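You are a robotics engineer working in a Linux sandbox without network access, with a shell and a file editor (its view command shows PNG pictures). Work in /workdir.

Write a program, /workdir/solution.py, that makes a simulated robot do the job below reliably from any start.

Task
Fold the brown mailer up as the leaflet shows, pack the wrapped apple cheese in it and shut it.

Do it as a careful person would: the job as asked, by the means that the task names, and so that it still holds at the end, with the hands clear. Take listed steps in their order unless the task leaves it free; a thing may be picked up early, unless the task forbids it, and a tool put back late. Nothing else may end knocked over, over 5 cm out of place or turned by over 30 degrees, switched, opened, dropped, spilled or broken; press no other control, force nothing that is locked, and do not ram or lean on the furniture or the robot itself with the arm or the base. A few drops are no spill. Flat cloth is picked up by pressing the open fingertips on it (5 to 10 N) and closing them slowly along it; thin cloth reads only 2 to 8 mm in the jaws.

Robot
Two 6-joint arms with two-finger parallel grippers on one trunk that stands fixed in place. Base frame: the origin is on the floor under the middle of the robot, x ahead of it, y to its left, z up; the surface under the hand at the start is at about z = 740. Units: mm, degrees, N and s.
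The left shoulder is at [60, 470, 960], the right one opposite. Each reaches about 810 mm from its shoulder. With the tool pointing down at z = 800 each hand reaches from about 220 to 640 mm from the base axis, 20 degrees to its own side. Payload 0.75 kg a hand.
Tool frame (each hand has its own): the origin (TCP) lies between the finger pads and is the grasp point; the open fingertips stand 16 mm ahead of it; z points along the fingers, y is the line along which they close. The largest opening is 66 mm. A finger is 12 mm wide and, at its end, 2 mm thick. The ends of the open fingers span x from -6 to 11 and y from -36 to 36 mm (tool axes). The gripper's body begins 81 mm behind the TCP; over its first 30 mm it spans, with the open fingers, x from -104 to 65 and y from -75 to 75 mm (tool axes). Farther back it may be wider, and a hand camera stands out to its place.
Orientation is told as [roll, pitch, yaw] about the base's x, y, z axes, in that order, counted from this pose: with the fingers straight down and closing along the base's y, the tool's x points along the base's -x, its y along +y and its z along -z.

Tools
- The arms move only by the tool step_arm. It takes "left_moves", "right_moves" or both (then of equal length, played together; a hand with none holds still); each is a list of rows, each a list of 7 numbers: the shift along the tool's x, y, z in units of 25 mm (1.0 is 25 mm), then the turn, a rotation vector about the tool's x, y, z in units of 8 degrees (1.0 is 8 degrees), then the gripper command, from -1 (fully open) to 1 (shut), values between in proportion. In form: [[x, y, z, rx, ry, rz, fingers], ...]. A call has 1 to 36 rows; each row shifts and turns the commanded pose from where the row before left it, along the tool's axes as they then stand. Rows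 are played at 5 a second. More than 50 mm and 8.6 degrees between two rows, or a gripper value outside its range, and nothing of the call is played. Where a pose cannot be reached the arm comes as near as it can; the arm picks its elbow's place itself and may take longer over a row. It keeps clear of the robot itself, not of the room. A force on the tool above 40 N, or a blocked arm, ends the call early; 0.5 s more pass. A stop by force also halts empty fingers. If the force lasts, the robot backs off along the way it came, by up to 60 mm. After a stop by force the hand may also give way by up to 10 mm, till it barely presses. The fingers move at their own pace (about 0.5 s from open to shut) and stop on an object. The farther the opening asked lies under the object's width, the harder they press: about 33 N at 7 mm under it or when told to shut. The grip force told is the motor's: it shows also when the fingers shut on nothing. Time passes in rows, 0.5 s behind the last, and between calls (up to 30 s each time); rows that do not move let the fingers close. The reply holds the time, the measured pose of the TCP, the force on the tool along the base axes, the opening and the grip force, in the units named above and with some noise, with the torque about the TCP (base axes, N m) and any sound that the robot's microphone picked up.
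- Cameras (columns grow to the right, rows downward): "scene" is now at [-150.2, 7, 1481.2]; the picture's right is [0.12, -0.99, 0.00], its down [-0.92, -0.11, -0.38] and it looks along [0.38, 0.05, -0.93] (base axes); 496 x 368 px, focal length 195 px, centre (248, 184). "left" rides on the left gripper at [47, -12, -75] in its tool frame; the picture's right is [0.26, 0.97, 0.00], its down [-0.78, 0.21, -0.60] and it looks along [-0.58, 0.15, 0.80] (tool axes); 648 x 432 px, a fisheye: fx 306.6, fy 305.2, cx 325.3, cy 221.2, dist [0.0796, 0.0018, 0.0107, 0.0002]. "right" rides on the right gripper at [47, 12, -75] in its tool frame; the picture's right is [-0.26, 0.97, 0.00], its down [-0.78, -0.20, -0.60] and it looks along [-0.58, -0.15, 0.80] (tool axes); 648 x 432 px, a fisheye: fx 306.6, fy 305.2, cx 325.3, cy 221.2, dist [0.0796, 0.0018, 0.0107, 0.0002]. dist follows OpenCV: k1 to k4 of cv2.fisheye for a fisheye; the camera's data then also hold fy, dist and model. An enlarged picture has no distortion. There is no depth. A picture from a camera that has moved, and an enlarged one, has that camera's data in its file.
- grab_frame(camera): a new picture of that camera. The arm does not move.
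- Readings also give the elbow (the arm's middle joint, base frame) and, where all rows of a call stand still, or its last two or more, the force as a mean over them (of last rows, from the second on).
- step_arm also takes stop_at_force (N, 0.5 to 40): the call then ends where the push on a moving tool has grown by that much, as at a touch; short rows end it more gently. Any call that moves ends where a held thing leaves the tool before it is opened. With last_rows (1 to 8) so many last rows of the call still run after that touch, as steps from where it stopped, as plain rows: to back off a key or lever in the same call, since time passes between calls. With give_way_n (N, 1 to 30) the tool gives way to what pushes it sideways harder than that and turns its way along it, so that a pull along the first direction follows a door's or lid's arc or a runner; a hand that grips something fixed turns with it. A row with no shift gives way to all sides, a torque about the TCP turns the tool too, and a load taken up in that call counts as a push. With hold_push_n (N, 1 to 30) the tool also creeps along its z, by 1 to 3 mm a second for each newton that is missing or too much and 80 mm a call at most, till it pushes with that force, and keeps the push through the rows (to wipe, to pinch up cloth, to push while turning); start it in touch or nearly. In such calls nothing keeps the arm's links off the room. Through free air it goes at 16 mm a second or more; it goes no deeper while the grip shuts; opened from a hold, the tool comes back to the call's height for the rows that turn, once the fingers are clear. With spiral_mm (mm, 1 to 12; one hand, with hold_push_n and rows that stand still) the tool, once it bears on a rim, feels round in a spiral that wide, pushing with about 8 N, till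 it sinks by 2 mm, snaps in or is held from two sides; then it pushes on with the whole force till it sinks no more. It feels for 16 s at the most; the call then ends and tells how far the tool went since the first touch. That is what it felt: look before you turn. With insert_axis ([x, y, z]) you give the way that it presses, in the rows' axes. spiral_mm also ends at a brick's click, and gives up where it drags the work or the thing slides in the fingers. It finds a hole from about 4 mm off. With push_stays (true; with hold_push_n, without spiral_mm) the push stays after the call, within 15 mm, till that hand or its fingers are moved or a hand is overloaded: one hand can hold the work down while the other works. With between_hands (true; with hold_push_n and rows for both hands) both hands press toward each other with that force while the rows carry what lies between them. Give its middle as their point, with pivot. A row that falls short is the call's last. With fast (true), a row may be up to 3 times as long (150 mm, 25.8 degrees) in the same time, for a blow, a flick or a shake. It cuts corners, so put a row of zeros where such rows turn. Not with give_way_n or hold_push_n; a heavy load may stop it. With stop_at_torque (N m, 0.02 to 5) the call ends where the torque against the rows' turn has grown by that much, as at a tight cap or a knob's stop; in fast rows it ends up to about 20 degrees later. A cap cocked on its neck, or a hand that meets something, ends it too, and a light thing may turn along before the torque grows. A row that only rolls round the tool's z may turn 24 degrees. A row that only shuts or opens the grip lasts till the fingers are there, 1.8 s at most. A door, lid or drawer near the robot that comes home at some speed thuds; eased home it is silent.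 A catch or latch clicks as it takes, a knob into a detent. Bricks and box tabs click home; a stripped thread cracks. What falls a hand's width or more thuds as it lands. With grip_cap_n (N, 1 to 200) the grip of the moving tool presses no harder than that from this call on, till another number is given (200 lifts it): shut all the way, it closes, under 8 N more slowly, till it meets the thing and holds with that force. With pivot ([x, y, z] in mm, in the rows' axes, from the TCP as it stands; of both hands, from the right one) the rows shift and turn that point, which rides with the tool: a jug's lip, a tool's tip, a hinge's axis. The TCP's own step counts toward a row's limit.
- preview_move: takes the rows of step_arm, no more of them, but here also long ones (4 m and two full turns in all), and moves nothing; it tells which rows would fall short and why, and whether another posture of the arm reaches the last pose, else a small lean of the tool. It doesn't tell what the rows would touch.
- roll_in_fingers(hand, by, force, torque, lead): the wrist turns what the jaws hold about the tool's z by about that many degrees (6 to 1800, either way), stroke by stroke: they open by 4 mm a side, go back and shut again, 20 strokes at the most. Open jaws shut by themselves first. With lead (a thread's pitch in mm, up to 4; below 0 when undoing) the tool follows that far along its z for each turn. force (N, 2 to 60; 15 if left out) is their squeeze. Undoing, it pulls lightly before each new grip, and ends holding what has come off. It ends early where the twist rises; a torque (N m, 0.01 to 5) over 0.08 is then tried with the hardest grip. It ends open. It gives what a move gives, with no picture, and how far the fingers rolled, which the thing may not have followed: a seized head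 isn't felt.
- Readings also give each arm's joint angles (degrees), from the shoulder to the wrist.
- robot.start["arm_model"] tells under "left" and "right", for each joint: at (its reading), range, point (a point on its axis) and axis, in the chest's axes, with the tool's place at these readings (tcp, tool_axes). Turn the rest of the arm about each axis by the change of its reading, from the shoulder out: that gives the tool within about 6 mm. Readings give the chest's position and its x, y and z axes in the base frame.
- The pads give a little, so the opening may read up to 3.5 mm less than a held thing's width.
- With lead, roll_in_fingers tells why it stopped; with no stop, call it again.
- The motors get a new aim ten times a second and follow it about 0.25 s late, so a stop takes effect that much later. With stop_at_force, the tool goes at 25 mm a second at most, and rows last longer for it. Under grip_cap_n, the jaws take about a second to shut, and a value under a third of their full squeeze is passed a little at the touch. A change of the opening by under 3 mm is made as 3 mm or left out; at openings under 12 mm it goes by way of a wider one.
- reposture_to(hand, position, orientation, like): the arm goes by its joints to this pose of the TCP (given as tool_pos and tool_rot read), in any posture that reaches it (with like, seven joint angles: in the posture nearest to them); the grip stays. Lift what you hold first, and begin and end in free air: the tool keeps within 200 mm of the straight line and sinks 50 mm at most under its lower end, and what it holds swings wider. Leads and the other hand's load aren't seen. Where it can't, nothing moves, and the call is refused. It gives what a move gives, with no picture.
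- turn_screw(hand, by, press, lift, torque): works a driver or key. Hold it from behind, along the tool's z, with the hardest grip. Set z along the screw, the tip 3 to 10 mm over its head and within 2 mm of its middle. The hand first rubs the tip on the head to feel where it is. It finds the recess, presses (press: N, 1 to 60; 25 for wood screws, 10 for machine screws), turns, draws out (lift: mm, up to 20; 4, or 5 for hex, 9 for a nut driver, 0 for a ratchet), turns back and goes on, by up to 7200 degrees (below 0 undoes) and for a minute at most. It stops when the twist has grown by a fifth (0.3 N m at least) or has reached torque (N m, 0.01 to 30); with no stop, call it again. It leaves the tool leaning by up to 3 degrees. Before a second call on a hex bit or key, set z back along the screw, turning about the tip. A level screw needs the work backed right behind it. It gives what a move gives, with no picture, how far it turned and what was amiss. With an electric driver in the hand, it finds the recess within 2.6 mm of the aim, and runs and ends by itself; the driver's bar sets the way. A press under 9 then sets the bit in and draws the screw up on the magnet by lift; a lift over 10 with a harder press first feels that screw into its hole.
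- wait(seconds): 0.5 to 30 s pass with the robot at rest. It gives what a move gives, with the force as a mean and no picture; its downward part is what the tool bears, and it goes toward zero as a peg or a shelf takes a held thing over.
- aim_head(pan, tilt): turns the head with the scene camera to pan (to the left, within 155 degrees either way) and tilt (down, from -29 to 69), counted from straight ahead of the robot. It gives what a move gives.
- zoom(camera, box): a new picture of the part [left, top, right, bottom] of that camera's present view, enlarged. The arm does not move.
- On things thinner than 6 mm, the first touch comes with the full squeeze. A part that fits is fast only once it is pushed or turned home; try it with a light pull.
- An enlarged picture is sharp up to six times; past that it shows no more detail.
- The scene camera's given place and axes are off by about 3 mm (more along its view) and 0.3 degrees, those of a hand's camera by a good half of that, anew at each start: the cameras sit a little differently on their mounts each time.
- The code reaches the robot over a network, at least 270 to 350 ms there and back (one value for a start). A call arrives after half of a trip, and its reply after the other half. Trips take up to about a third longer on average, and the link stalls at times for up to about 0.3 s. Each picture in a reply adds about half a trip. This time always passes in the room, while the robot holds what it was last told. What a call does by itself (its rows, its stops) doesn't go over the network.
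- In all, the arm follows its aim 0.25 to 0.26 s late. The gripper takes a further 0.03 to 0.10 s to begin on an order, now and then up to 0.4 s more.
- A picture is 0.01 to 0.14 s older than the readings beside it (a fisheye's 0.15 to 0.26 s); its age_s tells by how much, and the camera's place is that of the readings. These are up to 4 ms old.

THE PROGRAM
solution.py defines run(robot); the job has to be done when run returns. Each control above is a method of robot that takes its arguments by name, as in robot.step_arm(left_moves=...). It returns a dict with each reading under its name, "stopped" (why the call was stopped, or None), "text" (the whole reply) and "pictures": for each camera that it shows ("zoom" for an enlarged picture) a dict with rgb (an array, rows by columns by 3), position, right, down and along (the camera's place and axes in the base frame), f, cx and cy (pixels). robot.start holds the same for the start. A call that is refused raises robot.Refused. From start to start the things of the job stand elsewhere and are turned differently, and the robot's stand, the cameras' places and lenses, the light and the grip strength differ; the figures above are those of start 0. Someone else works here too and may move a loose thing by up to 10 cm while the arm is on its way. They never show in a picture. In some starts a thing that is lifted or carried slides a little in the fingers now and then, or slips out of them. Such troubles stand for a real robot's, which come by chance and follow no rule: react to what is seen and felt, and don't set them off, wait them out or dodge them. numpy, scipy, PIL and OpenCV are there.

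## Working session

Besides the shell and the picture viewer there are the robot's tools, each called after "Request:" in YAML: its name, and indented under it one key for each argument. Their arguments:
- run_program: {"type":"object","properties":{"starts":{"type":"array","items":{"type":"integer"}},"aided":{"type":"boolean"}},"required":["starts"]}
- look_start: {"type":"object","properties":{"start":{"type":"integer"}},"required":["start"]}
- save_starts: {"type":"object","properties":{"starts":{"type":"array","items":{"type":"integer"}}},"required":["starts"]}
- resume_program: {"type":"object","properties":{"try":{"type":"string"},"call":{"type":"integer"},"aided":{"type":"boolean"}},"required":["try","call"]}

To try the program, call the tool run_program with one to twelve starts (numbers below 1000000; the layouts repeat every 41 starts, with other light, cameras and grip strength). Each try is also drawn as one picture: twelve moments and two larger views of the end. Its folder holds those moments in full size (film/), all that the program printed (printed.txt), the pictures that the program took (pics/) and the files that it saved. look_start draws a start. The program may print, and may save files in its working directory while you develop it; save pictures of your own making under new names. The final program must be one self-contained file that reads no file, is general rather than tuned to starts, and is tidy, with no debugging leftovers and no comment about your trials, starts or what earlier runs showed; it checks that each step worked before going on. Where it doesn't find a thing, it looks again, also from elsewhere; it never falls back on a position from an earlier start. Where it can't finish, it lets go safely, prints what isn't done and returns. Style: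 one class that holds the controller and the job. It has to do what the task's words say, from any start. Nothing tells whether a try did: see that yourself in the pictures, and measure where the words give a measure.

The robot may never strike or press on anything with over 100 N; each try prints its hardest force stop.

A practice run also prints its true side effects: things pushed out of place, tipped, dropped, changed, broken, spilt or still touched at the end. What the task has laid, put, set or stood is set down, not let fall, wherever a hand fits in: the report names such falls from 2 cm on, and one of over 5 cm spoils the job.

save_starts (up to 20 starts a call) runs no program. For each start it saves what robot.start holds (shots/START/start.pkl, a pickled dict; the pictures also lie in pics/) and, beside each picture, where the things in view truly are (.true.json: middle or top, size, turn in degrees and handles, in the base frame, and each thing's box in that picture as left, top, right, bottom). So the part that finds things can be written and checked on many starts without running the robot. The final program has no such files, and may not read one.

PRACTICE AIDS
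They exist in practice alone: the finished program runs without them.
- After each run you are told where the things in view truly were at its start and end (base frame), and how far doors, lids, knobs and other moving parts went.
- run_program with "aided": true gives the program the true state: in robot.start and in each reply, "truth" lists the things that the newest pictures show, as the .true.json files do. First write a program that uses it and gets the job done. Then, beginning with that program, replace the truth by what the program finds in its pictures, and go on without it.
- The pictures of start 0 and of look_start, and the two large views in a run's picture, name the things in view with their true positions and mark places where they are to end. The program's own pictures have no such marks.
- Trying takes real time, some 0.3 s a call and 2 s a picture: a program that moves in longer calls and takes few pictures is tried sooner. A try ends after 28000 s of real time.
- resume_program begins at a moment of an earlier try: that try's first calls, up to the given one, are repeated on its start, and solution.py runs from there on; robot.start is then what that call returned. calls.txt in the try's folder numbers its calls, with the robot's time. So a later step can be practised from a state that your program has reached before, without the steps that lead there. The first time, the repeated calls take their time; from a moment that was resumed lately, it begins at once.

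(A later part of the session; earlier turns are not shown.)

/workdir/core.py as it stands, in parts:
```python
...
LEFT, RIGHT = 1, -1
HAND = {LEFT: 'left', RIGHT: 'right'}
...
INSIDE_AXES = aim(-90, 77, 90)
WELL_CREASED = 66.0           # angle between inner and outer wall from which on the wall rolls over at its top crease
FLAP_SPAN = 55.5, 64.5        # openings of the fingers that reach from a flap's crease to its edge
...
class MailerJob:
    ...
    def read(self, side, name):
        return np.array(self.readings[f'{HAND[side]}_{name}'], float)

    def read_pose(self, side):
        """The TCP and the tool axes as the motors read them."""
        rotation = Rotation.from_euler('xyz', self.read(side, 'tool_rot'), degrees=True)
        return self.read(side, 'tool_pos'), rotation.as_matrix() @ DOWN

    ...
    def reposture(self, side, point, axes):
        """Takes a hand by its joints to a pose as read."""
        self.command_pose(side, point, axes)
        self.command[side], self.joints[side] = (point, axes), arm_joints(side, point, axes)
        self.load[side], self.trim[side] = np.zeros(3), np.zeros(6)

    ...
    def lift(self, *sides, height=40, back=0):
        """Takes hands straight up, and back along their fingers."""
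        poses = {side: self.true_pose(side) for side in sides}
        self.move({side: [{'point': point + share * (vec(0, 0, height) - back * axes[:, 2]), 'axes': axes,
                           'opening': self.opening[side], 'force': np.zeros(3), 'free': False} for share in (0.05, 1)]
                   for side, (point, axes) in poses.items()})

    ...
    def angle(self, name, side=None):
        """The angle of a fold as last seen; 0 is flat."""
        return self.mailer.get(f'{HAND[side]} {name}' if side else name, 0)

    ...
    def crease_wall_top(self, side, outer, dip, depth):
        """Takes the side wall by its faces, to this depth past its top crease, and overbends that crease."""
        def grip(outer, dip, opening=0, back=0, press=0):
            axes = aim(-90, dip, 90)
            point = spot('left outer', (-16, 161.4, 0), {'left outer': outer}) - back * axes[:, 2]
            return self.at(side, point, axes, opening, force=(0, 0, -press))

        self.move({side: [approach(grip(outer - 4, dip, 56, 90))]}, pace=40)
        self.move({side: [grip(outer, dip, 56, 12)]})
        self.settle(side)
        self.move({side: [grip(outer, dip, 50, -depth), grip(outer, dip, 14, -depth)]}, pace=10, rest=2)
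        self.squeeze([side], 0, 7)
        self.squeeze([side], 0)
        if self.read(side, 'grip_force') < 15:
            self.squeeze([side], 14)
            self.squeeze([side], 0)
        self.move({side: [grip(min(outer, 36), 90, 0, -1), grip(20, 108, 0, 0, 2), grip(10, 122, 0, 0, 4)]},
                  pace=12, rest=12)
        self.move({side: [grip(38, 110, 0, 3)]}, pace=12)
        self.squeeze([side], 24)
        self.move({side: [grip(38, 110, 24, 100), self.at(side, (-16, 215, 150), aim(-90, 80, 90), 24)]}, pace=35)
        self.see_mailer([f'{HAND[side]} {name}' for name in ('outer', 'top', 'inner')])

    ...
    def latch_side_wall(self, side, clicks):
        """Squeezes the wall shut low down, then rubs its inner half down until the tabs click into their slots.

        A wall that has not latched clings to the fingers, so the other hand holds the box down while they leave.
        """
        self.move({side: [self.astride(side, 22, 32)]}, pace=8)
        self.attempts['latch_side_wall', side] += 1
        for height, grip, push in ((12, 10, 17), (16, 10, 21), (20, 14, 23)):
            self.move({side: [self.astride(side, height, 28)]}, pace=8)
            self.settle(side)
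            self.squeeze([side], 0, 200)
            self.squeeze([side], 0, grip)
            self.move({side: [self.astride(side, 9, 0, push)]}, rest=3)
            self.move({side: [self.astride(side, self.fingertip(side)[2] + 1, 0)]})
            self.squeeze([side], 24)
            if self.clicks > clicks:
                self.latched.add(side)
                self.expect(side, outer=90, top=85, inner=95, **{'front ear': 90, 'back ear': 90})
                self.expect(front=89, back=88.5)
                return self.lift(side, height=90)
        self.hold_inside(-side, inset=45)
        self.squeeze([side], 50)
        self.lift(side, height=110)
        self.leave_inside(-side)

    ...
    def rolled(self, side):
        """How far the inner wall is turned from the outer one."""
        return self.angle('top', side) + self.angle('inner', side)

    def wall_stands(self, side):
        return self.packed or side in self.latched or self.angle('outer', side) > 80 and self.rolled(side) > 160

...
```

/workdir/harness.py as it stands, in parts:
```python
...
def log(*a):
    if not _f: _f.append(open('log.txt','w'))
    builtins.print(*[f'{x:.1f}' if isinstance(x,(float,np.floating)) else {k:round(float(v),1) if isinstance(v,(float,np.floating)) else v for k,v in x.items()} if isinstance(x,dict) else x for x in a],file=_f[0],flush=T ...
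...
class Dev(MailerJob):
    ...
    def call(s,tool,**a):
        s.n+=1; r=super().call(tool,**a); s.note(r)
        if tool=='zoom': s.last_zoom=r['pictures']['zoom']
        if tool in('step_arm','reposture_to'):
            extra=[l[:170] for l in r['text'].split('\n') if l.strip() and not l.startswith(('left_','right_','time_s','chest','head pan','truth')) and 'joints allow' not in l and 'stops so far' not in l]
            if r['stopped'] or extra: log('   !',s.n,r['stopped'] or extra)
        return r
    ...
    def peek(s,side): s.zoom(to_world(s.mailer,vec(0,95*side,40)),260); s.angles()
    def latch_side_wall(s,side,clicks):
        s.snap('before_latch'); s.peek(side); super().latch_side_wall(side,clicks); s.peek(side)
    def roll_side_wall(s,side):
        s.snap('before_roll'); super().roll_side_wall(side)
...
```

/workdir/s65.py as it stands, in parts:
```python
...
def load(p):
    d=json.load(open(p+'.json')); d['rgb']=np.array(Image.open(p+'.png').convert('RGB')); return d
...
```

Request:
resume_program:
  try: "100_start215"
  call: 414
  aided: true

```text
start 215: the program ran to its end; ended at 1246 s after 175 calls; force stops 0; side effects: none; picture: runs/108_start215/film.png
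truly, at the start (base frame, mm): brown mailer middle [376.0, 112.0, 741.0], turned -72.0 degrees; wrapped apple cheese middle [359.0, -234.0, 756.0], turned -103.0 degrees; brown mailer inside top [380.0, 113.0, 743.0], turned -72.0 degrees; brown mailer front wall middle [288.0, 83.0, 741.0], turned to 0.0 degrees (shut 90.0, open 0.0); brown mailer left front ear middle [251.0, 200.0, 741.0], turned to -0.0 degrees (shut 90.0, open 0.0); brown mailer left outer wall middle [336.0, 236.0, 741.0], turned to 0.0 degrees (shut 90.0, open 0.0); brown mailer left wall top middle [325.0, 269.0, 741.0], turned to 0.0 degrees (shut 90.0, open 0.0); brown mailer back wall middle [465.0, 140.0, 741.0], turned to -0.0 degrees (shut 90.0, open 0.0); brown mailer left back ear middle [426.0, 256.0, 741.0], turned to 0.0 degrees (shut 90.0, open 0.0); brown mailer left inner wall middle [315.0, 301.0, 741.0], turned to 0.0 degrees (shut 90.0, open 0.0); brown mailer right front ear middle [326.0, -33.0, 741.0], turned to -0.0 degrees (shut 90.0, open 0.0); brown mailer right outer wall middle [416.0, -12.0, 741.0], turned to 0.0 degrees (shut 90.0, open 0.0); brown mailer right back ear middle [501.0, 23.0, 741.0], turned to 0.0 degrees (shut 90.0, open 0.0); brown mailer right wall top middle [427.0, -45.0, 741.0], turned to 0.0 degrees (shut 90.0, open 0.0); brown mailer lid middle [552.0, 168.0, 741.0], turned to 0.0 degrees (shut 90.0, open 0.0); brown mailer left lid wing middle [519.0, 274.0, 741.0], turned to 0.0 degrees (shut 90.0, open 0.0)
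truly, at the end (base frame, mm): brown mailer middle [377.0, -3.0, 741.0], turned -83.0 degrees; wrapped apple cheese middle [587.0, -320.0, 756.0], turned -90.0 degrees; brown mailer inside top [381.0, -2.0, 743.0], turned -83.0 degrees; brown mailer right wall top middle [393.0, -139.0, 795.0], turned to 38.0 degrees (shut 90.0, open 0.0); brown mailer left lid wing middle [428.0, 115.0, 865.0], turned to 0.7 degrees (shut 90.0, open 0.0); brown mailer right lid wing middle [454.0, -105.0, 865.0], turned to 0.0 degrees (shut 90.0, open 0.0); brown mailer right inner wall middle [390.0, -110.0, 808.0], turned to 71.1 degrees (shut 90.0, open 0.0); brown mailer right outer wall middle [391.0, -120.0, 766.0], turned to 51.8 degrees (shut 90.0, open 0.0); brown mailer left wall top middle [366.0, 92.0, 805.0], turned to 80.6 degrees (shut 90.0, open 0.0); brown mailer right front ear middle [353.0, -103.0, 773.0], turned to 85.8 degrees (shut 90.0, open 0.0); brown mailer left outer wall middle [365.0, 95.0, 773.0], turned to 89.6 degrees (shut 90.0, open 0.0); brown mailer right back ear middle [423.0, -94.0, 772.0], turned to 87.8 degrees (shut 90.0, open 0.0); brown mailer left back ear middle [400.0, 96.0, 772.0], turned to 89.5 degrees (shut 90.0, open 0.0); brown mailer left inner wall middle [366.0, 88.0, 775.0], turned to 98.7 degrees (shut 90.0, open 0.0); brown mailer left front ear middle [331.0, 88.0, 773.0], turned to 89.5 degrees (shut 90.0, open 0.0); brown mailer lid middle [442.0, 5.0, 864.0], turned to -0.3 degrees (shut 90.0, open 0.0)
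truly, parts that move: brown mailer front wall turns from 90 (shut) to 0 (open) degrees: 0 at the start, 0 to 88.1 on the way, 88 at the end; brown mailer left front ear turns from 90 (shut) to 0 (open) degrees: -0 at the start, -0 to 90.4 on the way, 89.5 at the end; brown mailer left outer wall turns from 90 (shut) to 0 (open) degrees: 0 at the start, 0 to 90.4 on the way, 89.6 at the end; brown mailer left wall top turns from 90 (shut) to 0 (open) degrees: 0 at the start, 0 to 98.8 on the way, 80.6 at the end; brown mailer back wall turns from 90 (shut) to 0 (open) degrees: -0 at the start, -0 to 88.5 on the way, 88.5 at the end; brown mailer left back ear turns from 90 (shut) to 0 (open) degrees: 0 at the start, 0 to 90.5 on the way, 89.5 at the end; brown mailer left inner wall turns from 90 (shut) to 0 (open) degrees: 0 at the start, 0 to 110 on the way, 98.7 at the end; brown mailer right front ear turns from 90 (shut) to 0 (open) degrees: -0 at the start, -0 to 90 on the way, 85.8 at the end
```

```bash
cd /workdir; grep -v "swing$\| go$\|seen mailer" runs/108_start215/log.txt | cut -c1-230 | sed 's/Lfront ear: 8., //; s/Lback ear: 8., Linner: 1., //' | sed -n '16,200p'
```

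```text
411 r tip [-34.7 100.1   2.4] err [-3.4 -2.7 -6.6] F [ 0.8 -0.4 24.2] w 8.8 [-34.7  91.3   2.3] latch_side_wall
413 r tip [-33.7 106.2   1.8] err [-2.5 -1.4 -1.6] F [-3.2 -3.9  5.1] w 23.6 [-33.7  82.6   1.7] squeeze 24 0.1
419 l tip [-16.7  45.5   2.4] err [ 0.3 -0.2  0.1] F [-1.7  2.8 17.5] w 0.0 pressed
420 r tip [-32.3 121.3   2.4] err [-1.1 -3.4 -1.2] F [-3.  -5.8  5.4] w 49.6 [-32.2  71.7   1.9] squeeze 50 0.0
   ang 421 {front: 82, back: 83, Rfront ear: 89, Router: 89, Rback ear: 89, Rtop: 56, Rinner: 108} [386.0, 3.0, 741.0] 4.0 0
   ang 423 {front: 82, back: 83, Rfront ear: 86, Router: 52, Rback ear: 87, Rtop: 38, Rinner: 71} [386.0, 3.0, 741.0] 4.0 0
   ang 424 {front: 82, back: 83, Rfront ear: 86, Router: 52, Rback ear: 87, Rtop: 38, Rinner: 71} [386.0, 3.0, 741.0] 4.0 0
   ang 426 {front: 82, back: 83, Rfront ear: 86, Router: 52, Rback ear: 87, Rtop: 38, Rinner: 71} [386.0, 3.0, 741.0] 4.0 0
   ang 429 {front: 82, back: 83, Rfront ear: 86, Router: 52, Rback ear: 87, Rtop: 38, Rinner: 71} [386.0, 3.0, 741.0] 4.0 0
   ang 430 {front: 82, back: 83, Rfront ear: 86, Router: 52, Rback ear: 87, Rtop: 38, Rinner: 71} [386.0, 3.0, 741.0] 4.0 0
   MISREAD 430 {'left back ear': '88>100', 'right inner': '71>59'}
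>> fold_side_wall 1
439 r tip [-18.4  33.4   1.5] err [ 0.2 -0.6 -0.3] F [-1.1 -3.1 28. ] w 0.0 pressed
443 l tip [ -3.5 183.7  14.6] err [ 6.2 -3.   6.8] F [-5.8  3.1  3.2] w 64.0 [ -4.2 152.2  70.4] raise_side_wall
459 l tip [-11.6 130.8  55.5] err [ 4.5 -3.8  7.4] F [-4.3  4.5  2.8] w 14.0 [-11.5 144.3  51.9] crease_wall_top
460 l tip [-11.3 135.8  54.1] err [ 4.8 -4.1  7.4] F [-4.2  5.6  4.3] w 3.2 [-11.2 138.9  53.2] squeeze 0 7.4
461 l tip [-11.3 135.4  54.2] err [ 4.8 -4.8  7.6] F [-3.4  3.3  5. ] w 2.4 [-11.3 137.7  53.5] squeeze 0 33.1
462 l tip [-11.3 157.3  18. ] err [ 4.7 -1.7  6.3] F [-5.   9.3  6.6] w 2.4 [-11.3 159.4  19.3] crease_wall_top
463 l tip [-11.4 142.   46.8] err [ 4.6 -3.4  4.1] F [  8.  -10.9  -3.6] w 2.2 [-11.4 144.1  47.5] crease_wall_top
464 l tip [-11.7 131.6  46.1] err [ 4.3 -3.4  7. ] F [ 4.1 -5.8 -4.1] w 24.2 [-11.8 154.5  54. ] squeeze 24 0.1
   ang 466 {front: 83, Louter: 37, Ltop: 55, back: 83, Rfront ear: 86, Router: 50, Rback ear: 87, Rtop: 38, Rinner: 71} [387.0, 4.0, 741.0] 4.0 0
== before_roll: call 467 t 1067.9 385.5 5.1 4.2
469 l tip [-24.3 104.9  48.2] err [ 6.3 -0.1  6.5] F [ 0.8  2.4 -6.2] w 59.6 [-24.7  65.6  93. ] roll_side_wall
470 l tip [-22.8  99.1  38.3] err [ 8.2 -1.1 10.7] F [-3.8  9.6  5.2] w 46.2 [-22.5  54.5  50.3] roll
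473 l tip [-25.7  91.5  35.7] err [ 5.7 -8.6 16. ] F [ 4.1 -8.4  1. ] w 18.8 [-25.6  72.7  35.4] roll
== before_latch: call 474 t 1090.0 385.5 5.1 4.2
   ang 475 {front: 84, Lfront ear: 90, Louter: 90, Ltop: 90, back: 84, Lback ear: 90, Linner: 72, Rfront ear: 86, Router: 50, Rback ear: 87, Rtop: 38, Rinner: 71} [386.0, -4.0, 741.0] 4.0 0
476 l tip [-27.  103.8  30.9] err [ 4.2 -4.5  9.2] F [ 4.7 -7.9 -2.2] w 31.8 [-27.   72.   31.5] latch_side_wall
477 l tip [-26.3 104.2  18.9] err [ 4.7 -1.7  7. ] F [-0.9 -0.4  3.3] w 27.0 [-26.3  77.2  19.2] latch_side_wall
480 l tip [-33.1 100.2  11.2] err [-2.3  2.6 -0.8] F [-0.5  1.   5.3] w 8.4 [-33.1  91.8  11.1] squeeze 0 22.8
481 l tip [-32.8 100.3  11.3] err [-2.1  2.7 -0.8] F [-0.3  1.4  6.2] w 8.4 [-32.8  91.9  11.1] squeeze 0 23.1
482 l tip [-32.9 100.2  10.9] err [-2.1  2.7  1.8] F [-2.2  3.2 22.2] w 8.4 [-32.9  91.8  10.8] latch_side_wall
484 l tip [-31.2 104.3  17.3] err [-0.2 -0.9  5.5] F [ 2.6 -3.9 -4.4] w 24.4 [-31.2  79.9  17.3] squeeze 24 0.0
485 l tip [-31.7 106.3  20.8] err [-0.7 -1.   4.8] F [ 0.9 -2.6 -5. ] w 28.4 [-31.8  77.9  20.8] latch_side_wall
489 l tip [-31.   98.1  16.1] err [-0.2  0.9  0. ] F [-1.9  2.9  3.1] w 8.2 [-31.1  89.9  16. ] squeeze 0 33.2
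490 l tip [-31.   98.3  16.1] err [-0.2  0.9  0. ] F [0.5 0.8 4.5] w 8.6 [-31.1  89.7  16. ] squeeze 0 11.7
   ! 491 ['heard: click, click']
491 l tip [-32.4  98.4   3.9] err [-1.4  0.8 -5.2] F [ 0.8 -0.5 12.6] w 8.8 [-32.4  89.6   3.8] latch_side_wall
493 l tip [-31.2 105.3   4.5] err [-0.2  0.3 -0.5] F [-2.4  3.5 -0.1] w 23.8 [-31.2  81.5   4.3] squeeze 24 0.0
   ang 495 {front: 88, Lfront ear: 90, Louter: 90, Ltop: 81, back: 88, Lback ear: 90, Linner: 99, Rfront ear: 85, Router: 49, Rback ear: 87, Rtop: 37, Rinner: 70} [384.0, 2.0, 741.0] 4.0 0
   ang 497 {front: 88, Lfront ear: 90, Louter: 90, Ltop: 81, back: 88, Lback ear: 90, Linner: 99, Rfront ear: 85, Router: 49, Rback ear: 87, Rtop: 37, Rinner: 70} [384.0, 2.0, 741.0] 4.0 0
== fold_side_wall: call 500 t 1138.0 383.0 3.4 4.2
>> fold_side_wall -1
507 l tip [-17.6  33.1   2.1] err [-0.1 -0.3 -0.6] F [-0.6  1.4 18.8] w 0.0 pressed
== before_roll: call 508 t 1154.5 383.0 3.4 4.2
510 r tip [-29.4 106.2  33.6] err [ 2.  -1.4 -0.5] F [-5.7 -7.5  2.8] w 58.2 [-29.1  54.2  59.8] roll_side_wall
511 r tip [-28.7 101.7  28.9] err [ 2.4 -0.2  1.2] F [-4.9 -8.1  2.7] w 46.8 [-28.5  56.4  40.5] roll
514 r tip [-30.5  99.5  20.1] err [0.3 0.8 0.1] F [ 4.8  8.4 -4.1] w 17.4 [-30.5  82.1  19.2] roll
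== before_latch: call 515 t 1169.9 383.0 3.4 4.2
   ang 516 {front: 88, Lfront ear: 90, Louter: 90, Ltop: 81, back: 88, Lback ear: 90, Linner: 99, Rfront ear: 90, Router: 90, Rback ear: 90, Rtop: 58, Rinner: 112} [383.0, 1.0, 742.0] 5.0 0
517 r tip [-30.3 108.6  21.8] err [ 0.6  0.3 -0.2] F [ 5.4  8.3 -3.7] w 31.8 [-30.4  76.8  21.9] latch_side_wall
518 r tip [-30.8 109.1   9.6] err [ 0.5 -2.  -2.5] F [-3.  -2.7  3.4] w 28.0 [-30.6  81.1   9.5] latch_side_wall
521 r tip [-33.2  96.5  12.8] err [-2.1  0.3  0.8] F [ 1.6  2.3 -3. ] w 8.0 [-33.2  88.5  12.8] squeeze 0 33.2
522 r tip [-31.4  95.7  13. ] err [-0.6  1.5  1. ] F [ 4.2  6.6 -4.9] w 8.6 [-31.5  87.1  13. ] squeeze 0 11.3
523 r tip [-32.   97.3   9.9] err [-1.  -0.1  1. ] F [-3.2 -6.3 26. ] w 8.6 [-32.   88.7  10. ] latch_side_wall
525 r tip [-33.  105.5  10.3] err [-1.9 -0.7 -0.7] F [ 2.1  3.3 -4.1] w 23.8 [-33.   81.7  10.2] squeeze 24 1.0
526 r tip [-33.6 109.1  13.2] err [-2.3 -2.1 -2.9] F [ 2.9  3.8 -5.5] w 28.0 [-33.6  81.1  13. ] latch_side_wall
530 r tip [-31.2  95.9  17. ] err [-0.3  1.   1. ] F [ 5.1  6.6 -0.2] w 8.0 [-31.2  87.9  17.1] squeeze 0 33.1
531 r tip [-31.6  95.9  17. ] err [-0.8  1.3  1. ] F [2.4 4.2 0.7] w 8.6 [-31.7  87.3  17. ] squeeze 0 11.7
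532 r tip [-32.5  97.9   8.7] err [-1.4 -0.6 -0.3] F [-0.3 -3.8 28.4] w 8.8 [-32.4  89.1   8.7] latch_side_wall
534 r tip [-32.8 106.    9.2] err [-1.7 -1.1 -0.6] F [-2.1 -2.9  2.4] w 23.8 [-32.8  82.2   9.1] squeeze 24 0.8
535 r tip [-34.1 108.8  17.3] err [-2.9 -1.8 -2.8] F [ 0.7  2.1 -5. ] w 28.2 [-34.2  80.6  17. ] latch_side_wall
538 r tip [-33.4 100.   18.4] err [-2.1 -3.  -1.6] F [ 5.7  7.2 -3.9] w 8.2 [-33.4  91.8  18.3] squeeze 0 29.8
539 r tip [-34.7 100.6  19. ] err [-3.3 -3.5 -1. ] F [ 1.8  2.2 -3.9] w 8.4 [-34.7  92.2  19. ] squeeze 0 13.5
540 r tip [-34.5 100.8   8.6] err [-3.  -3.6 -0.4] F [-0.6 -3.  34.4] w 8.6 [-34.4  92.2   8.5] latch_side_wall
542 r tip [-33.2 107.1   8.3] err [-1.9 -2.3 -1.3] F [-2.5 -2.5  3.1] w 23.8 [-33.1  83.3   8.3] squeeze 24 1.1
549 l tip [-18.   43.7   3. ] err [-0.  -0.4 -0.4] F [-1.7  2.4 17.7] w 0.0 pressed
550 r tip [-34.4 119.    8. ] err [-3.2 -1.2 -1.7] F [-2.9 -5.2  2.1] w 49.8 [-34.3  69.2   7.8] squeeze 50 0.2
   ang 554 {front: 88, Lfront ear: 90, Louter: 90, Ltop: 81, back: 88, Lback ear: 90, Linner: 99, Rfront ear: 86, Router: 52, Rback ear: 88, Rtop: 38, Rinner: 71} [377.0, -3.0, 741.0] 7.0 0
   ang 556 {front: 88, Lfront ear: 90, Louter: 90, Ltop: 81, back: 88, Lback ear: 90, Linner: 99, Rfront ear: 86, Router: 52, Rback ear: 88, Rtop: 38, Rinner: 71} [377.0, -3.0, 741.0] 7.0 0
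== fold_side_wall: call 559 t 1245.8 375.7 -1.0 7.1
```

```bash
cd /workdir && cat > solution.py <<'EOF'
import sys; sys.path.insert(0,'/workdir')
from harness import *
class D(Dev):
    skip=0
    def move(s,*a,**k):
        if not s.skip: super().move(*a,**k)
    def settle(s,*a,**k):
        if not s.skip: super().settle(*a,**k)
    def squeeze(s,sides,opening,cap=200):
        if s.skip: s.skip-=1
        else: super().squeeze(sides,opening,cap); s.peek(sides[0])
@guard
def run(robot):
    d=D.__new__(D); d.truth={}; d.rec=[]
    d.__dict__.update(pickle.load(open('/workdir/runs/102_start215/snap375.pkl','rb'))); d.robot=robot; d.until=None; d.spared=None
    d.call('wait',seconds=0.5)
    d.mailer={**d.mailer,'x':388.8,'y':3.0,'heading':2.5}
    side=RIGHT
    d.reposture(side,*d.read_pose(side)); d.opening[side]=0
    d.skip=2
    d.crease_wall_top(side,46,76,0.7)
    log({k:d.angle(k,side) for k in('outer','top','inner')})
    for depth in (2,3.5):
        outer=d.angle('outer',side)
        d.crease_wall_top(side,outer,outer+d.rolled(side)-6,depth)
        log({k:d.angle(k,side) for k in('outer','top','inner')})
    d.__class__=Dev
    d.roll_side_wall(side); d.latch_side_wall(side,d.clicks)
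EOF
```

```text
(no output)
```

Request:
resume_program:
  try: "100_start215"
  call: 403
  aided: true

```text
start 215: the program ran to its end; ended at 990 s after 70 calls; force stops 0; side effects: none; picture: runs/109_start215/film.png
truly, at the start (base frame, mm): brown mailer middle [376.0, 112.0, 741.0], turned -72.0 degrees; wrapped apple cheese middle [359.0, -234.0, 756.0], turned -103.0 degrees; brown mailer inside top [380.0, 113.0, 743.0], turned -72.0 degrees; brown mailer front wall middle [288.0, 83.0, 741.0], turned to 0.0 degrees (shut 90.0, open 0.0); brown mailer left front ear middle [251.0, 200.0, 741.0], turned to -0.0 degrees (shut 90.0, open 0.0); brown mailer left outer wall middle [336.0, 236.0, 741.0], turned to 0.0 degrees (shut 90.0, open 0.0); brown mailer left wall top middle [325.0, 269.0, 741.0], turned to 0.0 degrees (shut 90.0, open 0.0); brown mailer back wall middle [465.0, 140.0, 741.0], turned to -0.0 degrees (shut 90.0, open 0.0); brown mailer left back ear middle [426.0, 256.0, 741.0], turned to 0.0 degrees (shut 90.0, open 0.0); brown mailer left inner wall middle [315.0, 301.0, 741.0], turned to 0.0 degrees (shut 90.0, open 0.0); brown mailer right front ear middle [326.0, -33.0, 741.0], turned to -0.0 degrees (shut 90.0, open 0.0); brown mailer right outer wall middle [416.0, -12.0, 741.0], turned to 0.0 degrees (shut 90.0, open 0.0); brown mailer right back ear middle [501.0, 23.0, 741.0], turned to 0.0 degrees (shut 90.0, open 0.0); brown mailer right wall top middle [427.0, -45.0, 741.0], turned to 0.0 degrees (shut 90.0, open 0.0); brown mailer lid middle [552.0, 168.0, 741.0], turned to 0.0 degrees (shut 90.0, open 0.0); brown mailer left lid wing middle [519.0, 274.0, 741.0], turned to 0.0 degrees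 (shut 90.0, open 0.0)
truly, at the end (base frame, mm): brown mailer middle [383.0, 5.0, 741.0], turned -87.0 degrees; wrapped apple cheese middle [587.0, -320.0, 756.0], turned -90.0 degrees; brown mailer inside top [387.0, 5.0, 743.0], turned -87.0 degrees; brown mailer right wall top middle [388.0, -90.0, 805.0], turned to 80.7 degrees (shut 90.0, open 0.0); brown mailer right front ear middle [353.0, -92.0, 773.0], turned to 89.5 degrees (shut 90.0, open 0.0); brown mailer right inner wall middle [388.0, -86.0, 775.0], turned to 98.5 degrees (shut 90.0, open 0.0); brown mailer right outer wall middle [388.0, -93.0, 773.0], turned to 89.6 degrees (shut 90.0, open 0.0); brown mailer left lid wing middle [443.0, 119.0, 865.0], turned to 0.7 degrees (shut 90.0, open 0.0); brown mailer right lid wing middle [456.0, -101.0, 865.0], turned to 0.0 degrees (shut 90.0, open 0.0); brown mailer right back ear middle [423.0, -88.0, 773.0], turned to 89.5 degrees (shut 90.0, open 0.0); brown mailer left inner wall middle [372.0, 202.0, 751.0], turned to 18.3 degrees (shut 90.0, open 0.0); brown mailer left front ear middle [342.0, 102.0, 773.0], turned to 81.6 degrees (shut 90.0, open 0.0); brown mailer left wall top middle [373.0, 170.0, 742.0], turned to 0.2 degrees (shut 90.0, open 0.0); brown mailer left back ear middle [412.0, 103.0, 773.0], turned to 88.1 degrees (shut 90.0, open 0.0); brown mailer front wall middle [320.0, 1.0, 773.0], turned to 87.6 degrees (shut 90.0, open 0.0); brown mailer left outer wall middle [375.0, 135.0, 741.0], turned to -0.0 degrees (shut 90.0, open 0.0)
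truly, parts that move: brown mailer front wall turns from 90 (shut) to 0 (open) degrees: 0 at the start, 0 to 87.6 on the way, 87.6 at the end; brown mailer left front ear turns from 90 (shut) to 0 (open) degrees: -0 at the start, -0 to 82.1 on the way, 81.6 at the end; brown mailer left outer wall turns from 90 (shut) to 0 (open) degrees: 0 at the start, 0 to 0.5 on the way, -0 at the end; brown mailer left wall top turns from 90 (shut) to 0 (open) degrees: 0 at the start, 0 to 0.2 on the way, 0.2 at the end; brown mailer back wall turns from 90 (shut) to 0 (open) degrees: -0 at the start, -0 to 88 on the way, 88 at the end; brown mailer left back ear turns from 90 (shut) to 0 (open) degrees: 0 at the start, 0 to 88.6 on the way, 88.1 at the end; brown mailer left inner wall turns from 90 (shut) to 0 (open) degrees: 0 at the start, 0 to 18.3 on the way, 18.3 at the end; brown mailer right front ear turns from 90 (shut) to 0 (open) degrees: -0 at the start, -0 to 89.6 on the way, 89.5 at the end
```

```bash
cd /workdir; grep -v "swing$\| go$\|seen mailer" runs/109_start215/log.txt | cut -c1-230 | sed 's/Lfront ear: 8., //; s/Lback ear: .., Linner: 1., //'
```

```text
378 r tip [-19.1 137.7  43.8] err [-0.1 -0.6 -1.9] F [ 5.1  6.1 -3.7] w 14.0 [-19.  151.3  40.4] squeeze 14 0.0
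   ang 379 {front: 86, back: 78, Rfront ear: 86, Router: 43, Rback ear: 88, Rinner: 22} [390.0, 1.0, 741.0] 2.0 0
380 r tip [-18.7 142.4  44.1] err [ 0.2 -0.  -0.3] F [ 4.7  5.6 -0.1] w 3.0 [-18.7 145.3  43.4] squeeze 0 33.3
   ang 381 {front: 86, back: 78, Rfront ear: 86, Router: 43, Rback ear: 88, Rtop: 16, Rinner: 23} [390.0, 1.0, 741.0] 2.0 0
382 r tip [-17.1 158.2  10.3] err [-1.2  1.1 -1.4] F [-6.9 -8.1  6.8] w 2.8 [-17.2 160.5  11.8] move
383 r tip [-18.1 144.9  40.9] err [-2.   0.9 -1.9] F [ 5.1  9.3 -3.5] w 2.2 [-18.1 147.   41.6] move
384 r tip [-16.5 135.1  38.2] err [-0.5  0.3 -0.8] F [ 5.5  7.2 -3.7] w 24.4 [-16.6 158.   46.3] squeeze 24 0.1
   ang 385 {front: 86, back: 78, Rfront ear: 86, Router: 30, Rback ear: 88, Rtop: 53, Rinner: 16} [390.0, 1.0, 741.0] 2.0 0
   ang 387 {front: 86, back: 78, Rfront ear: 86, Router: 30, Rback ear: 88, Rtop: 53, Rinner: 18} [390.0, 1.0, 741.0] 2.0 0
{'outer': 28.1, 'top': 49.0, 'inner': 28.7}
393 r tip [-15.8 147.5  25.3] err [ 0.1 -0.1 -2.7] F [1.5 1.4 2.6] w 14.0 [-15.8 161.3  27.6] move
394 r tip [-15.6 153.2  26.2] err [ 0.4 -0.3 -2.7] F [-0.5  1.9  1. ] w 3.0 [-15.6 156.1  26.7] squeeze 0 8.6
   ang 395 {front: 86, back: 78, Rfront ear: 86, Router: 23, Rback ear: 88, Rtop: 69, Rinner: 14} [390.0, 1.0, 741.0] 2.0 0
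396 r tip [-15.5 153.5  25.4] err [ 0.4 -0.2 -3.5] F [-0.4  2.2  0.1] w 2.2 [-15.6 155.7  25.8] squeeze 0 32.8
   ang 397 {front: 86, back: 78, Rfront ear: 86, Router: 23, Rback ear: 88, Rtop: 70, Rinner: 13} [390.0, 1.0, 741.0] 2.0 0
398 r tip [-14.8 156.9  11.7] err [1.  2.3 0.1] F [-3.1 -5.9  6. ] w 2.8 [-14.8 159.3  13.2] move
399 r tip [-15.6 144.8  40.7] err [ 0.3  1.1 -2.1] F [ 7.9 10.5 -4.9] w 2.2 [-15.6 146.8  41.4] move
400 r tip [-16.6 135.   38. ] err [-0.6  0.4 -1. ] F [ 2.6  5.2 -3.9] w 24.4 [-16.6 158.   46.3] squeeze 24 0.0
   ang 401 {front: 86, back: 78, Rfront ear: 86, Router: 30, Rback ear: 88, Rtop: 56, Rinner: 16} [390.0, 1.0, 741.0] 2.0 0
   ang 403 {front: 86, back: 78, Rfront ear: 86, Router: 30, Rback ear: 88, Rtop: 56, Rinner: 17} [390.0, 1.0, 741.0] 2.0 0
{'outer': 29.8, 'top': 48.7, 'inner': 28.1}
406 r tip [-16.3 148.3  25.3] err [-0.3 -1.4 -2.8] F [2.2 2.3 1.9] w 14.0 [-16.3 162.1  27.9] move
407 r tip [-15.8 153.7  26.2] err [ 0.2 -1.5 -2.9] F [0.3 0.6 2.5] w 3.2 [-15.8 156.8  26.8] squeeze 0 7.8
   ang 408 {front: 86, back: 78, Rfront ear: 86, Router: 23, Rback ear: 88, Rtop: 68, Rinner: 17} [390.0, 1.0, 741.0] 2.0 0
409 r tip [-16.2 154.2  25.8] err [-0.2 -1.5 -3.4] F [-0.3  1.7  2. ] w 2.2 [-16.3 156.3  26.2] squeeze 0 33.4
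   ang 410 {front: 86, back: 78, Rfront ear: 86, Router: 23, Rback ear: 88, Rtop: 72, Rinner: 12} [390.0, 1.0, 741.0] 2.0 0
411 r tip [-15.8 157.8  11. ] err [ 0.1  1.5 -0.6] F [-4.4 -7.1  6.6] w 2.8 [-15.8 160.2  12.5] move
412 r tip [-16.5 144.7  40.5] err [-0.6  1.2 -2.2] F [ 7.3  8.9 -5.1] w 2.2 [-16.5 146.8  41.3] move
413 r tip [-15.4 135.5  37.7] err [ 0.6 -0.  -1.3] F [ 4.6  6.7 -3.8] w 24.2 [-15.4 158.3  45.8] squeeze 24 0.0
   ang 414 {front: 86, back: 78, Rfront ear: 86, Router: 30, Rback ear: 88, Rtop: 56, Rinner: 16} [390.0, 1.0, 741.0] 2.0 0
   ang 416 {front: 86, back: 78, Rfront ear: 86, Router: 30, Rback ear: 88, Rtop: 56, Rinner: 16} [390.0, 1.0, 741.0] 2.0 0
{'outer': 29.8, 'top': 48.8, 'inner': 27.8}
== before_roll: call 417 t 933.5 388.7 2.7 2.4
419 r tip [-28.7 108.   39.2] err [ 2.3 -2.2 -2.1] F [ 0.1 -2.8 -4.8] w 59.6 [-28.6  66.4  81.8] roll_side_wall
420 r tip [-27.9 100.4  30.8] err [3.  1.7 3.3] F [-3.3 -4.5  4.7] w 48.2 [-27.7  53.8  42.8] roll
   ! 423 stopped in row 9 (right hand): the held thing left the tool; the commanded pose is now the measured one
425 r tip [-30.5  97.1  25.3] err [0.3 3.3 5.4] F [ 2.   5.  -3.1] w 18.0 [-30.5  79.1  24.6] roll
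== before_latch: call 426 t 959.1 388.7 2.7 2.4
   ang 427 {front: 86, back: 82, Rfront ear: 90, Router: 89, Rback ear: 89, Rtop: 67, Rinner: 102} [388.0, 3.0, 741.0] 3.0 0
428 r tip [-31.2 108.4  22.1] err [-0.2  0.6  0.2] F [ 4.5  9.1 -4.4] w 32.2 [-31.2  76.2  22.3] latch_side_wall
429 r tip [-30.9 109.1  10. ] err [ 0.3 -2.  -2.1] F [-1.1 -2.1  2.4] w 28.0 [-30.8  81.1   9.9] latch_side_wall
431 r tip [-32.6  96.4  12. ] err [-1.6  0.6  0. ] F [ 6.2  6.1 -4.3] w 8.4 [-32.6  88.   12. ] squeeze 0 23.3
432 r tip [-32.4  96.2  12.8] err [-1.4  0.9  0.9] F [ 3.6  5.9 -4.4] w 8.4 [-32.4  87.8  12.9] squeeze 0 22.7
433 r tip [-32.6  97.2  10. ] err [-1.6 -0.1  1. ] F [ 0.2 -1.3 25.5] w 8.4 [-32.6  88.8  10. ] latch_side_wall
435 r tip [-33.3 106.    9.6] err [-2.3 -0.8 -1.4] F [ 4.2  6.4 -3.7] w 24.4 [-33.4  81.6   9.5] squeeze 24 0.0
436 r tip [-34.3 107.5  15.2] err [-3.3 -0.4 -0.9] F [ 3.6  5.7 -4.6] w 28.4 [-34.4  79.1  15.1] latch_side_wall
439 r tip [-32.8  98.8  16.4] err [-1.7 -1.7  0.4] F [ 2.8  3.  -0.3] w 8.2 [-32.8  90.6  16.3] squeeze 0 33.2
440 r tip [-33.3  98.7  16.3] err [-2.1 -1.4  0.3] F [2.2 3.5 0.1] w 8.6 [-33.3  90.1  16.3] squeeze 0 12.0
   ! 441 ['heard: click, click']
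441 r tip [-33.9  99.3   2.1] err [-2.6 -1.9 -6.9] F [ 4.7  4.5 21.7] w 9.0 [-33.8  90.3   2. ] latch_side_wall
443 r tip [-31.9 106.2   2.7] err [-0.8 -1.3 -0.4] F [-3.3 -4.2  6.4] w 23.8 [-31.9  82.4   2.7] squeeze 24 0.0
   ang 445 {front: 88, back: 88, Rfront ear: 90, Router: 90, Rback ear: 90, Rtop: 81, Rinner: 98} [383.0, 5.0, 741.0] 3.0 0
```

```bash
cd /workdir && export OMP_NUM_THREADS=1 && python3 - <<'EOF'
s=open('core.py').read()
def rep(a,b,n=1):
    global s
    assert s.count(a)==n,(a,s.count(a))
    s=s.replace(a,b)
rep("                return self.lift(side, height=90)\n","                self.lift(side, height=90)\n                return\n")
rep("WELL_CREASED = 66.0           # angle between inner and outer wall from which on the wall rolls over at its top crease",
    "WELL_CREASED = 68.0           # least angle between inner and outer wall at which the top crease rolls over by itself")
rep('''        if self.read(side, 'grip_force') < 15:
            self.squeeze([side], 14)
''','''        if self.read(side, 'grip_force') < 15:      # the gripper may leave a small change of its grip out
            self.squeeze([side], 14)
''')
open('core.py','w').write(s)
EOF
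diff core_v9.py core.py; awk 'length>120' core.py; python3 dr.py 304 {} 400 2>&1 | cut -c1-250 | tail -22
```

```text
593a594
> WELL_CREASED = 68.0           # least angle between inner and outer wall at which the top crease rolls over by itself
602c603,607
<     """A step was cut short."""
---
>     """A step was cut short; side tells the hand, where the cause is that one does not reach its goal."""
> 
>     def __init__(self, reason, side=None):
>         super().__init__(reason)
>         self.side = side
619a625
>         self.spared = None                                          # a hand that could not help to shift it
666c672
<             raise Stopped(f'the {HAND[side]} hand cannot reach {np.round(point)}')
---
>             raise Stopped(f'the {HAND[side]} hand cannot reach {np.round(point)}', side)
1306c1312
<         for side in HAND:
---
>         for side in (side for side in HAND if side != self.spared):
1391a1398
>         self.move({side: [self.at(side, (-16, 235, 125), aim(-90, 45, -90), OPEN)]}, pace=40)
1393,1394c1400,1401
<     def crease_wall_top(self, side):
<         """Takes the side wall by its faces down to its top crease and overbends that crease."""
---
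>     def crease_wall_top(self, side, outer, dip, depth):
>         """Takes the side wall by its faces, to this depth past its top crease, and overbends that crease."""
1400,1402c1407,1408
<         self.move({side: [self.at(side, (-16, 235, 125), aim(-90, 45, -90), OPEN), approach(grip(42, 76, 56, 90))]},
<                   pace=40)
<         self.move({side: [grip(46, 76, 56, 12)]})
---
>         self.move({side: [approach(grip(outer - 4, dip, 56, 90))]}, pace=40)
>         self.move({side: [grip(outer, dip, 56, 12)]})
1404c1410
<         self.move({side: [grip(46, 76, 50, -0.7), grip(46, 76, 14, -0.7)]}, pace=10, rest=2)
---
>         self.move({side: [grip(outer, dip, 50, -depth), grip(outer, dip, 14, -depth)]}, pace=10, rest=2)
1407c1413,1417
<         self.move({side: [grip(36, 90, 0, -1), grip(20, 108, 0, 0, 2), grip(10, 122, 0, 0, 4)]}, pace=12, rest=12)
---
>         if self.read(side, 'grip_force') < 15:      # the gripper may leave a small change of its grip out
>             self.squeeze([side], 14)
>             self.squeeze([side], 0)
>         self.move({side: [grip(min(outer, 36), 90, 0, -1), grip(20, 108, 0, 0, 2), grip(10, 122, 0, 0, 4)]},
>                   pace=12, rest=12)
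1410a1421
>         self.see_mailer([f'{HAND[side]} {name}' for name in ('outer', 'top', 'inner')])
1445c1456,1459
<         """Squeezes the wall shut low down, then rubs its inner half down until the tabs click into their slots."""
---
>         """Squeezes the wall shut low down, then rubs its inner half down until the tabs click into their slots.
> 
>         A wall that has not latched clings to the fingers, so the other hand holds the box down while they leave.
>         """
1460,1461c1474,1479
<                 break
<         self.lift(side, height=90)
---
>                 self.lift(side, height=90)
>                 return
>         self.hold_inside(-side, inset=45)
>         self.squeeze([side], 50)
>         self.lift(side, height=110)
>         self.leave_inside(-side)
1473c1491
<             if self.angle('top', side) < 30:
---
>             if self.angle('top', side) < 20:
1475,1477c1493,1494
<                 self.crease_wall_top(side)
<                 self.see_mailer([f'{HAND[side]} {name}' for name in ('outer', 'top', 'inner')])
<                 if self.angle('top', side) < 30:
---
>                 self.crease_wall_top(side, 46, 76, 0.7)
>                 if self.angle('top', side) < 20:
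1478a1496,1499
>             for depth in (2, 3.5):
>                 if self.rolled(side) < WELL_CREASED:
>                     outer = self.angle('outer', side)
>                     self.crease_wall_top(side, outer, outer + self.rolled(side) - 6, depth)
1677d1697
<         self.slack = 2 if self.packed else 1
1679a1700
>             self.slack, self.spared = 2 if self.packed else 1, None
1681,1682c1702,1703
<             if 'reach' in str(problem):
<                 self.slack = 0.5
---
>             self.slack = 0.5 if 'reach' in str(problem) else 2 if self.packed else 1
>             self.spared = problem.side if name == 'shift_mailer' else None
crease_inner_wall (1,) 81 rows q5min [31. 39.] |q4,q6|max [45. 53.] 
crease_back_ear () 82 rows q5min [38. 39.] |q4,q6|max [45. 56.] 
raise_back_wall () 121 rows q5min [42. 19.] |q4,q6|max [107. 154.] l.rail/table -1@46-48; l.d405/left wing 4@78-78
shift_mailer  67 rows q5min [26. 34.] |q4,q6|max [45. 62.] 
crease_front_wall () 96 rows q5min [48. 49.] |q4,q6|max [40. 39.] 
overbend_front_wall () 124 rows q5min [20. 37.] |q4,q6|max [ 53. 118.] 
overbend_back_wall () 124 rows q5min [49. 38.] |q4,q6|max [ 91. 137.] 
fold_ears (1,) 148 rows q5min [17. 32.] |q4,q6|max [137. 113.] l.d405/left wing -0@56-62
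fold_ears (-1,) 149 rows q5min [32. 17.] |q4,q6|max [138. 113.] r.d405/right wing 0@58-62
fold_side_wall (-1,) 326 rows q5min [44. 20.] |q4,q6|max [110. 151.] r.rail/right inner 1@222-278; l.rail/r.rail 3@272-280
fold_side_wall (1,) 326 rows q5min [20. 44.] |q4,q6|max [110. 151.] l.d405/left wing 4@192-282; l.d405/lid 4@198-282; l.rail/left inner 1@222-278; l.rail/r.rail 3@272-280; l.d405/tuck 4@284-296
fold_side_wall (-1,) 151 rows q5min [44. 46.] |q4,q6|max [ 40. 150.] r.d405/tuck 4@8-122; r.d405/lid 4@12-106; r.d405/right wing 4@14-106; l.rail/r.rail 3@98-104
fold_side_wall (1,) 151 rows q5min [46. 44.] |q4,q6|max [ 40. 150.] l.d405/tuck 4@8-122; l.d405/lid 4@12-106; l.d405/left wing 4@14-106; l.rail/r.rail 3@98-104
fold_side_wall (-1,) 151 rows q5min [44. 46.] |q4,q6|max [ 40. 150.] r.d405/tuck 4@8-122; r.d405/lid 4@12-106; r.d405/right wing 4@14-106; l.rail/r.rail 3@98-104
fold_side_wall (1,) 151 rows q5min [46. 44.] |q4,q6|max [ 40. 150.] l.d405/tuck 4@8-122; l.d405/lid 4@12-106; l.d405/left wing 4@14-106; l.rail/r.rail 3@98-104
pack_cheese () 92 rows q5min [49. 36.] |q4,q6|max [40. 73.] r.rail/lid 2@54-62
fold_wings () 85 rows q5min [39. 39.] |q4,q6|max [ 92. 145.] 
crease_tuck () 55 rows q5min [52. 49.] |q4,q6|max [120. 115.] 
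shut_lid () 113 rows q5min [41. 36.] |q4,q6|max [144.  91.] 
The mailer is folded and shut, with the cheese in it.
Not done: the tabs of the left wall were not heard to click home.
Not done: the tabs of the right wall were not heard to click home.
```

```bash
cd /workdir && export OMP_NUM_THREADS=1 && python3 - <<'EOF'
s=open('core.py').read()
a='''        for side in (side for side in HAND if side != self.spared):
            if self.wall_stands(side):
'''
b='''        for side in HAND:
            if side == self.spared:
                continue
            if self.wall_stands(side):
'''
assert s.count(a)==1
s=s.replace(a,b)
a='''    """A step was cut short; side tells the hand, where the cause is that one does not reach its goal."""'''
assert s.count(a)==1
s=s.replace(a,'''    """A step was cut short; if that is because a hand does not reach its goal, side tells which."""''')
open('core.py','w').write(s)
EOF
python3 dr.py 304 {} 400 2>&1 | cut -c1-150 | tail -4; cp core.py core_v10.py; cp core.py final_v3.py; cp core.py solution.py; md5sum solution.py
```

```text
shut_lid () 113 rows q5min [41. 36.] |q4,q6|max [144.  91.] 
The mailer is folded and shut, with the cheese in it.
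Not done: the tabs of the left wall were not heard to click home.
Not done: the tabs of the right wall were not heard to click home.
5c771db4ed4e88a79b9345c82fef5a13  solution.py
```

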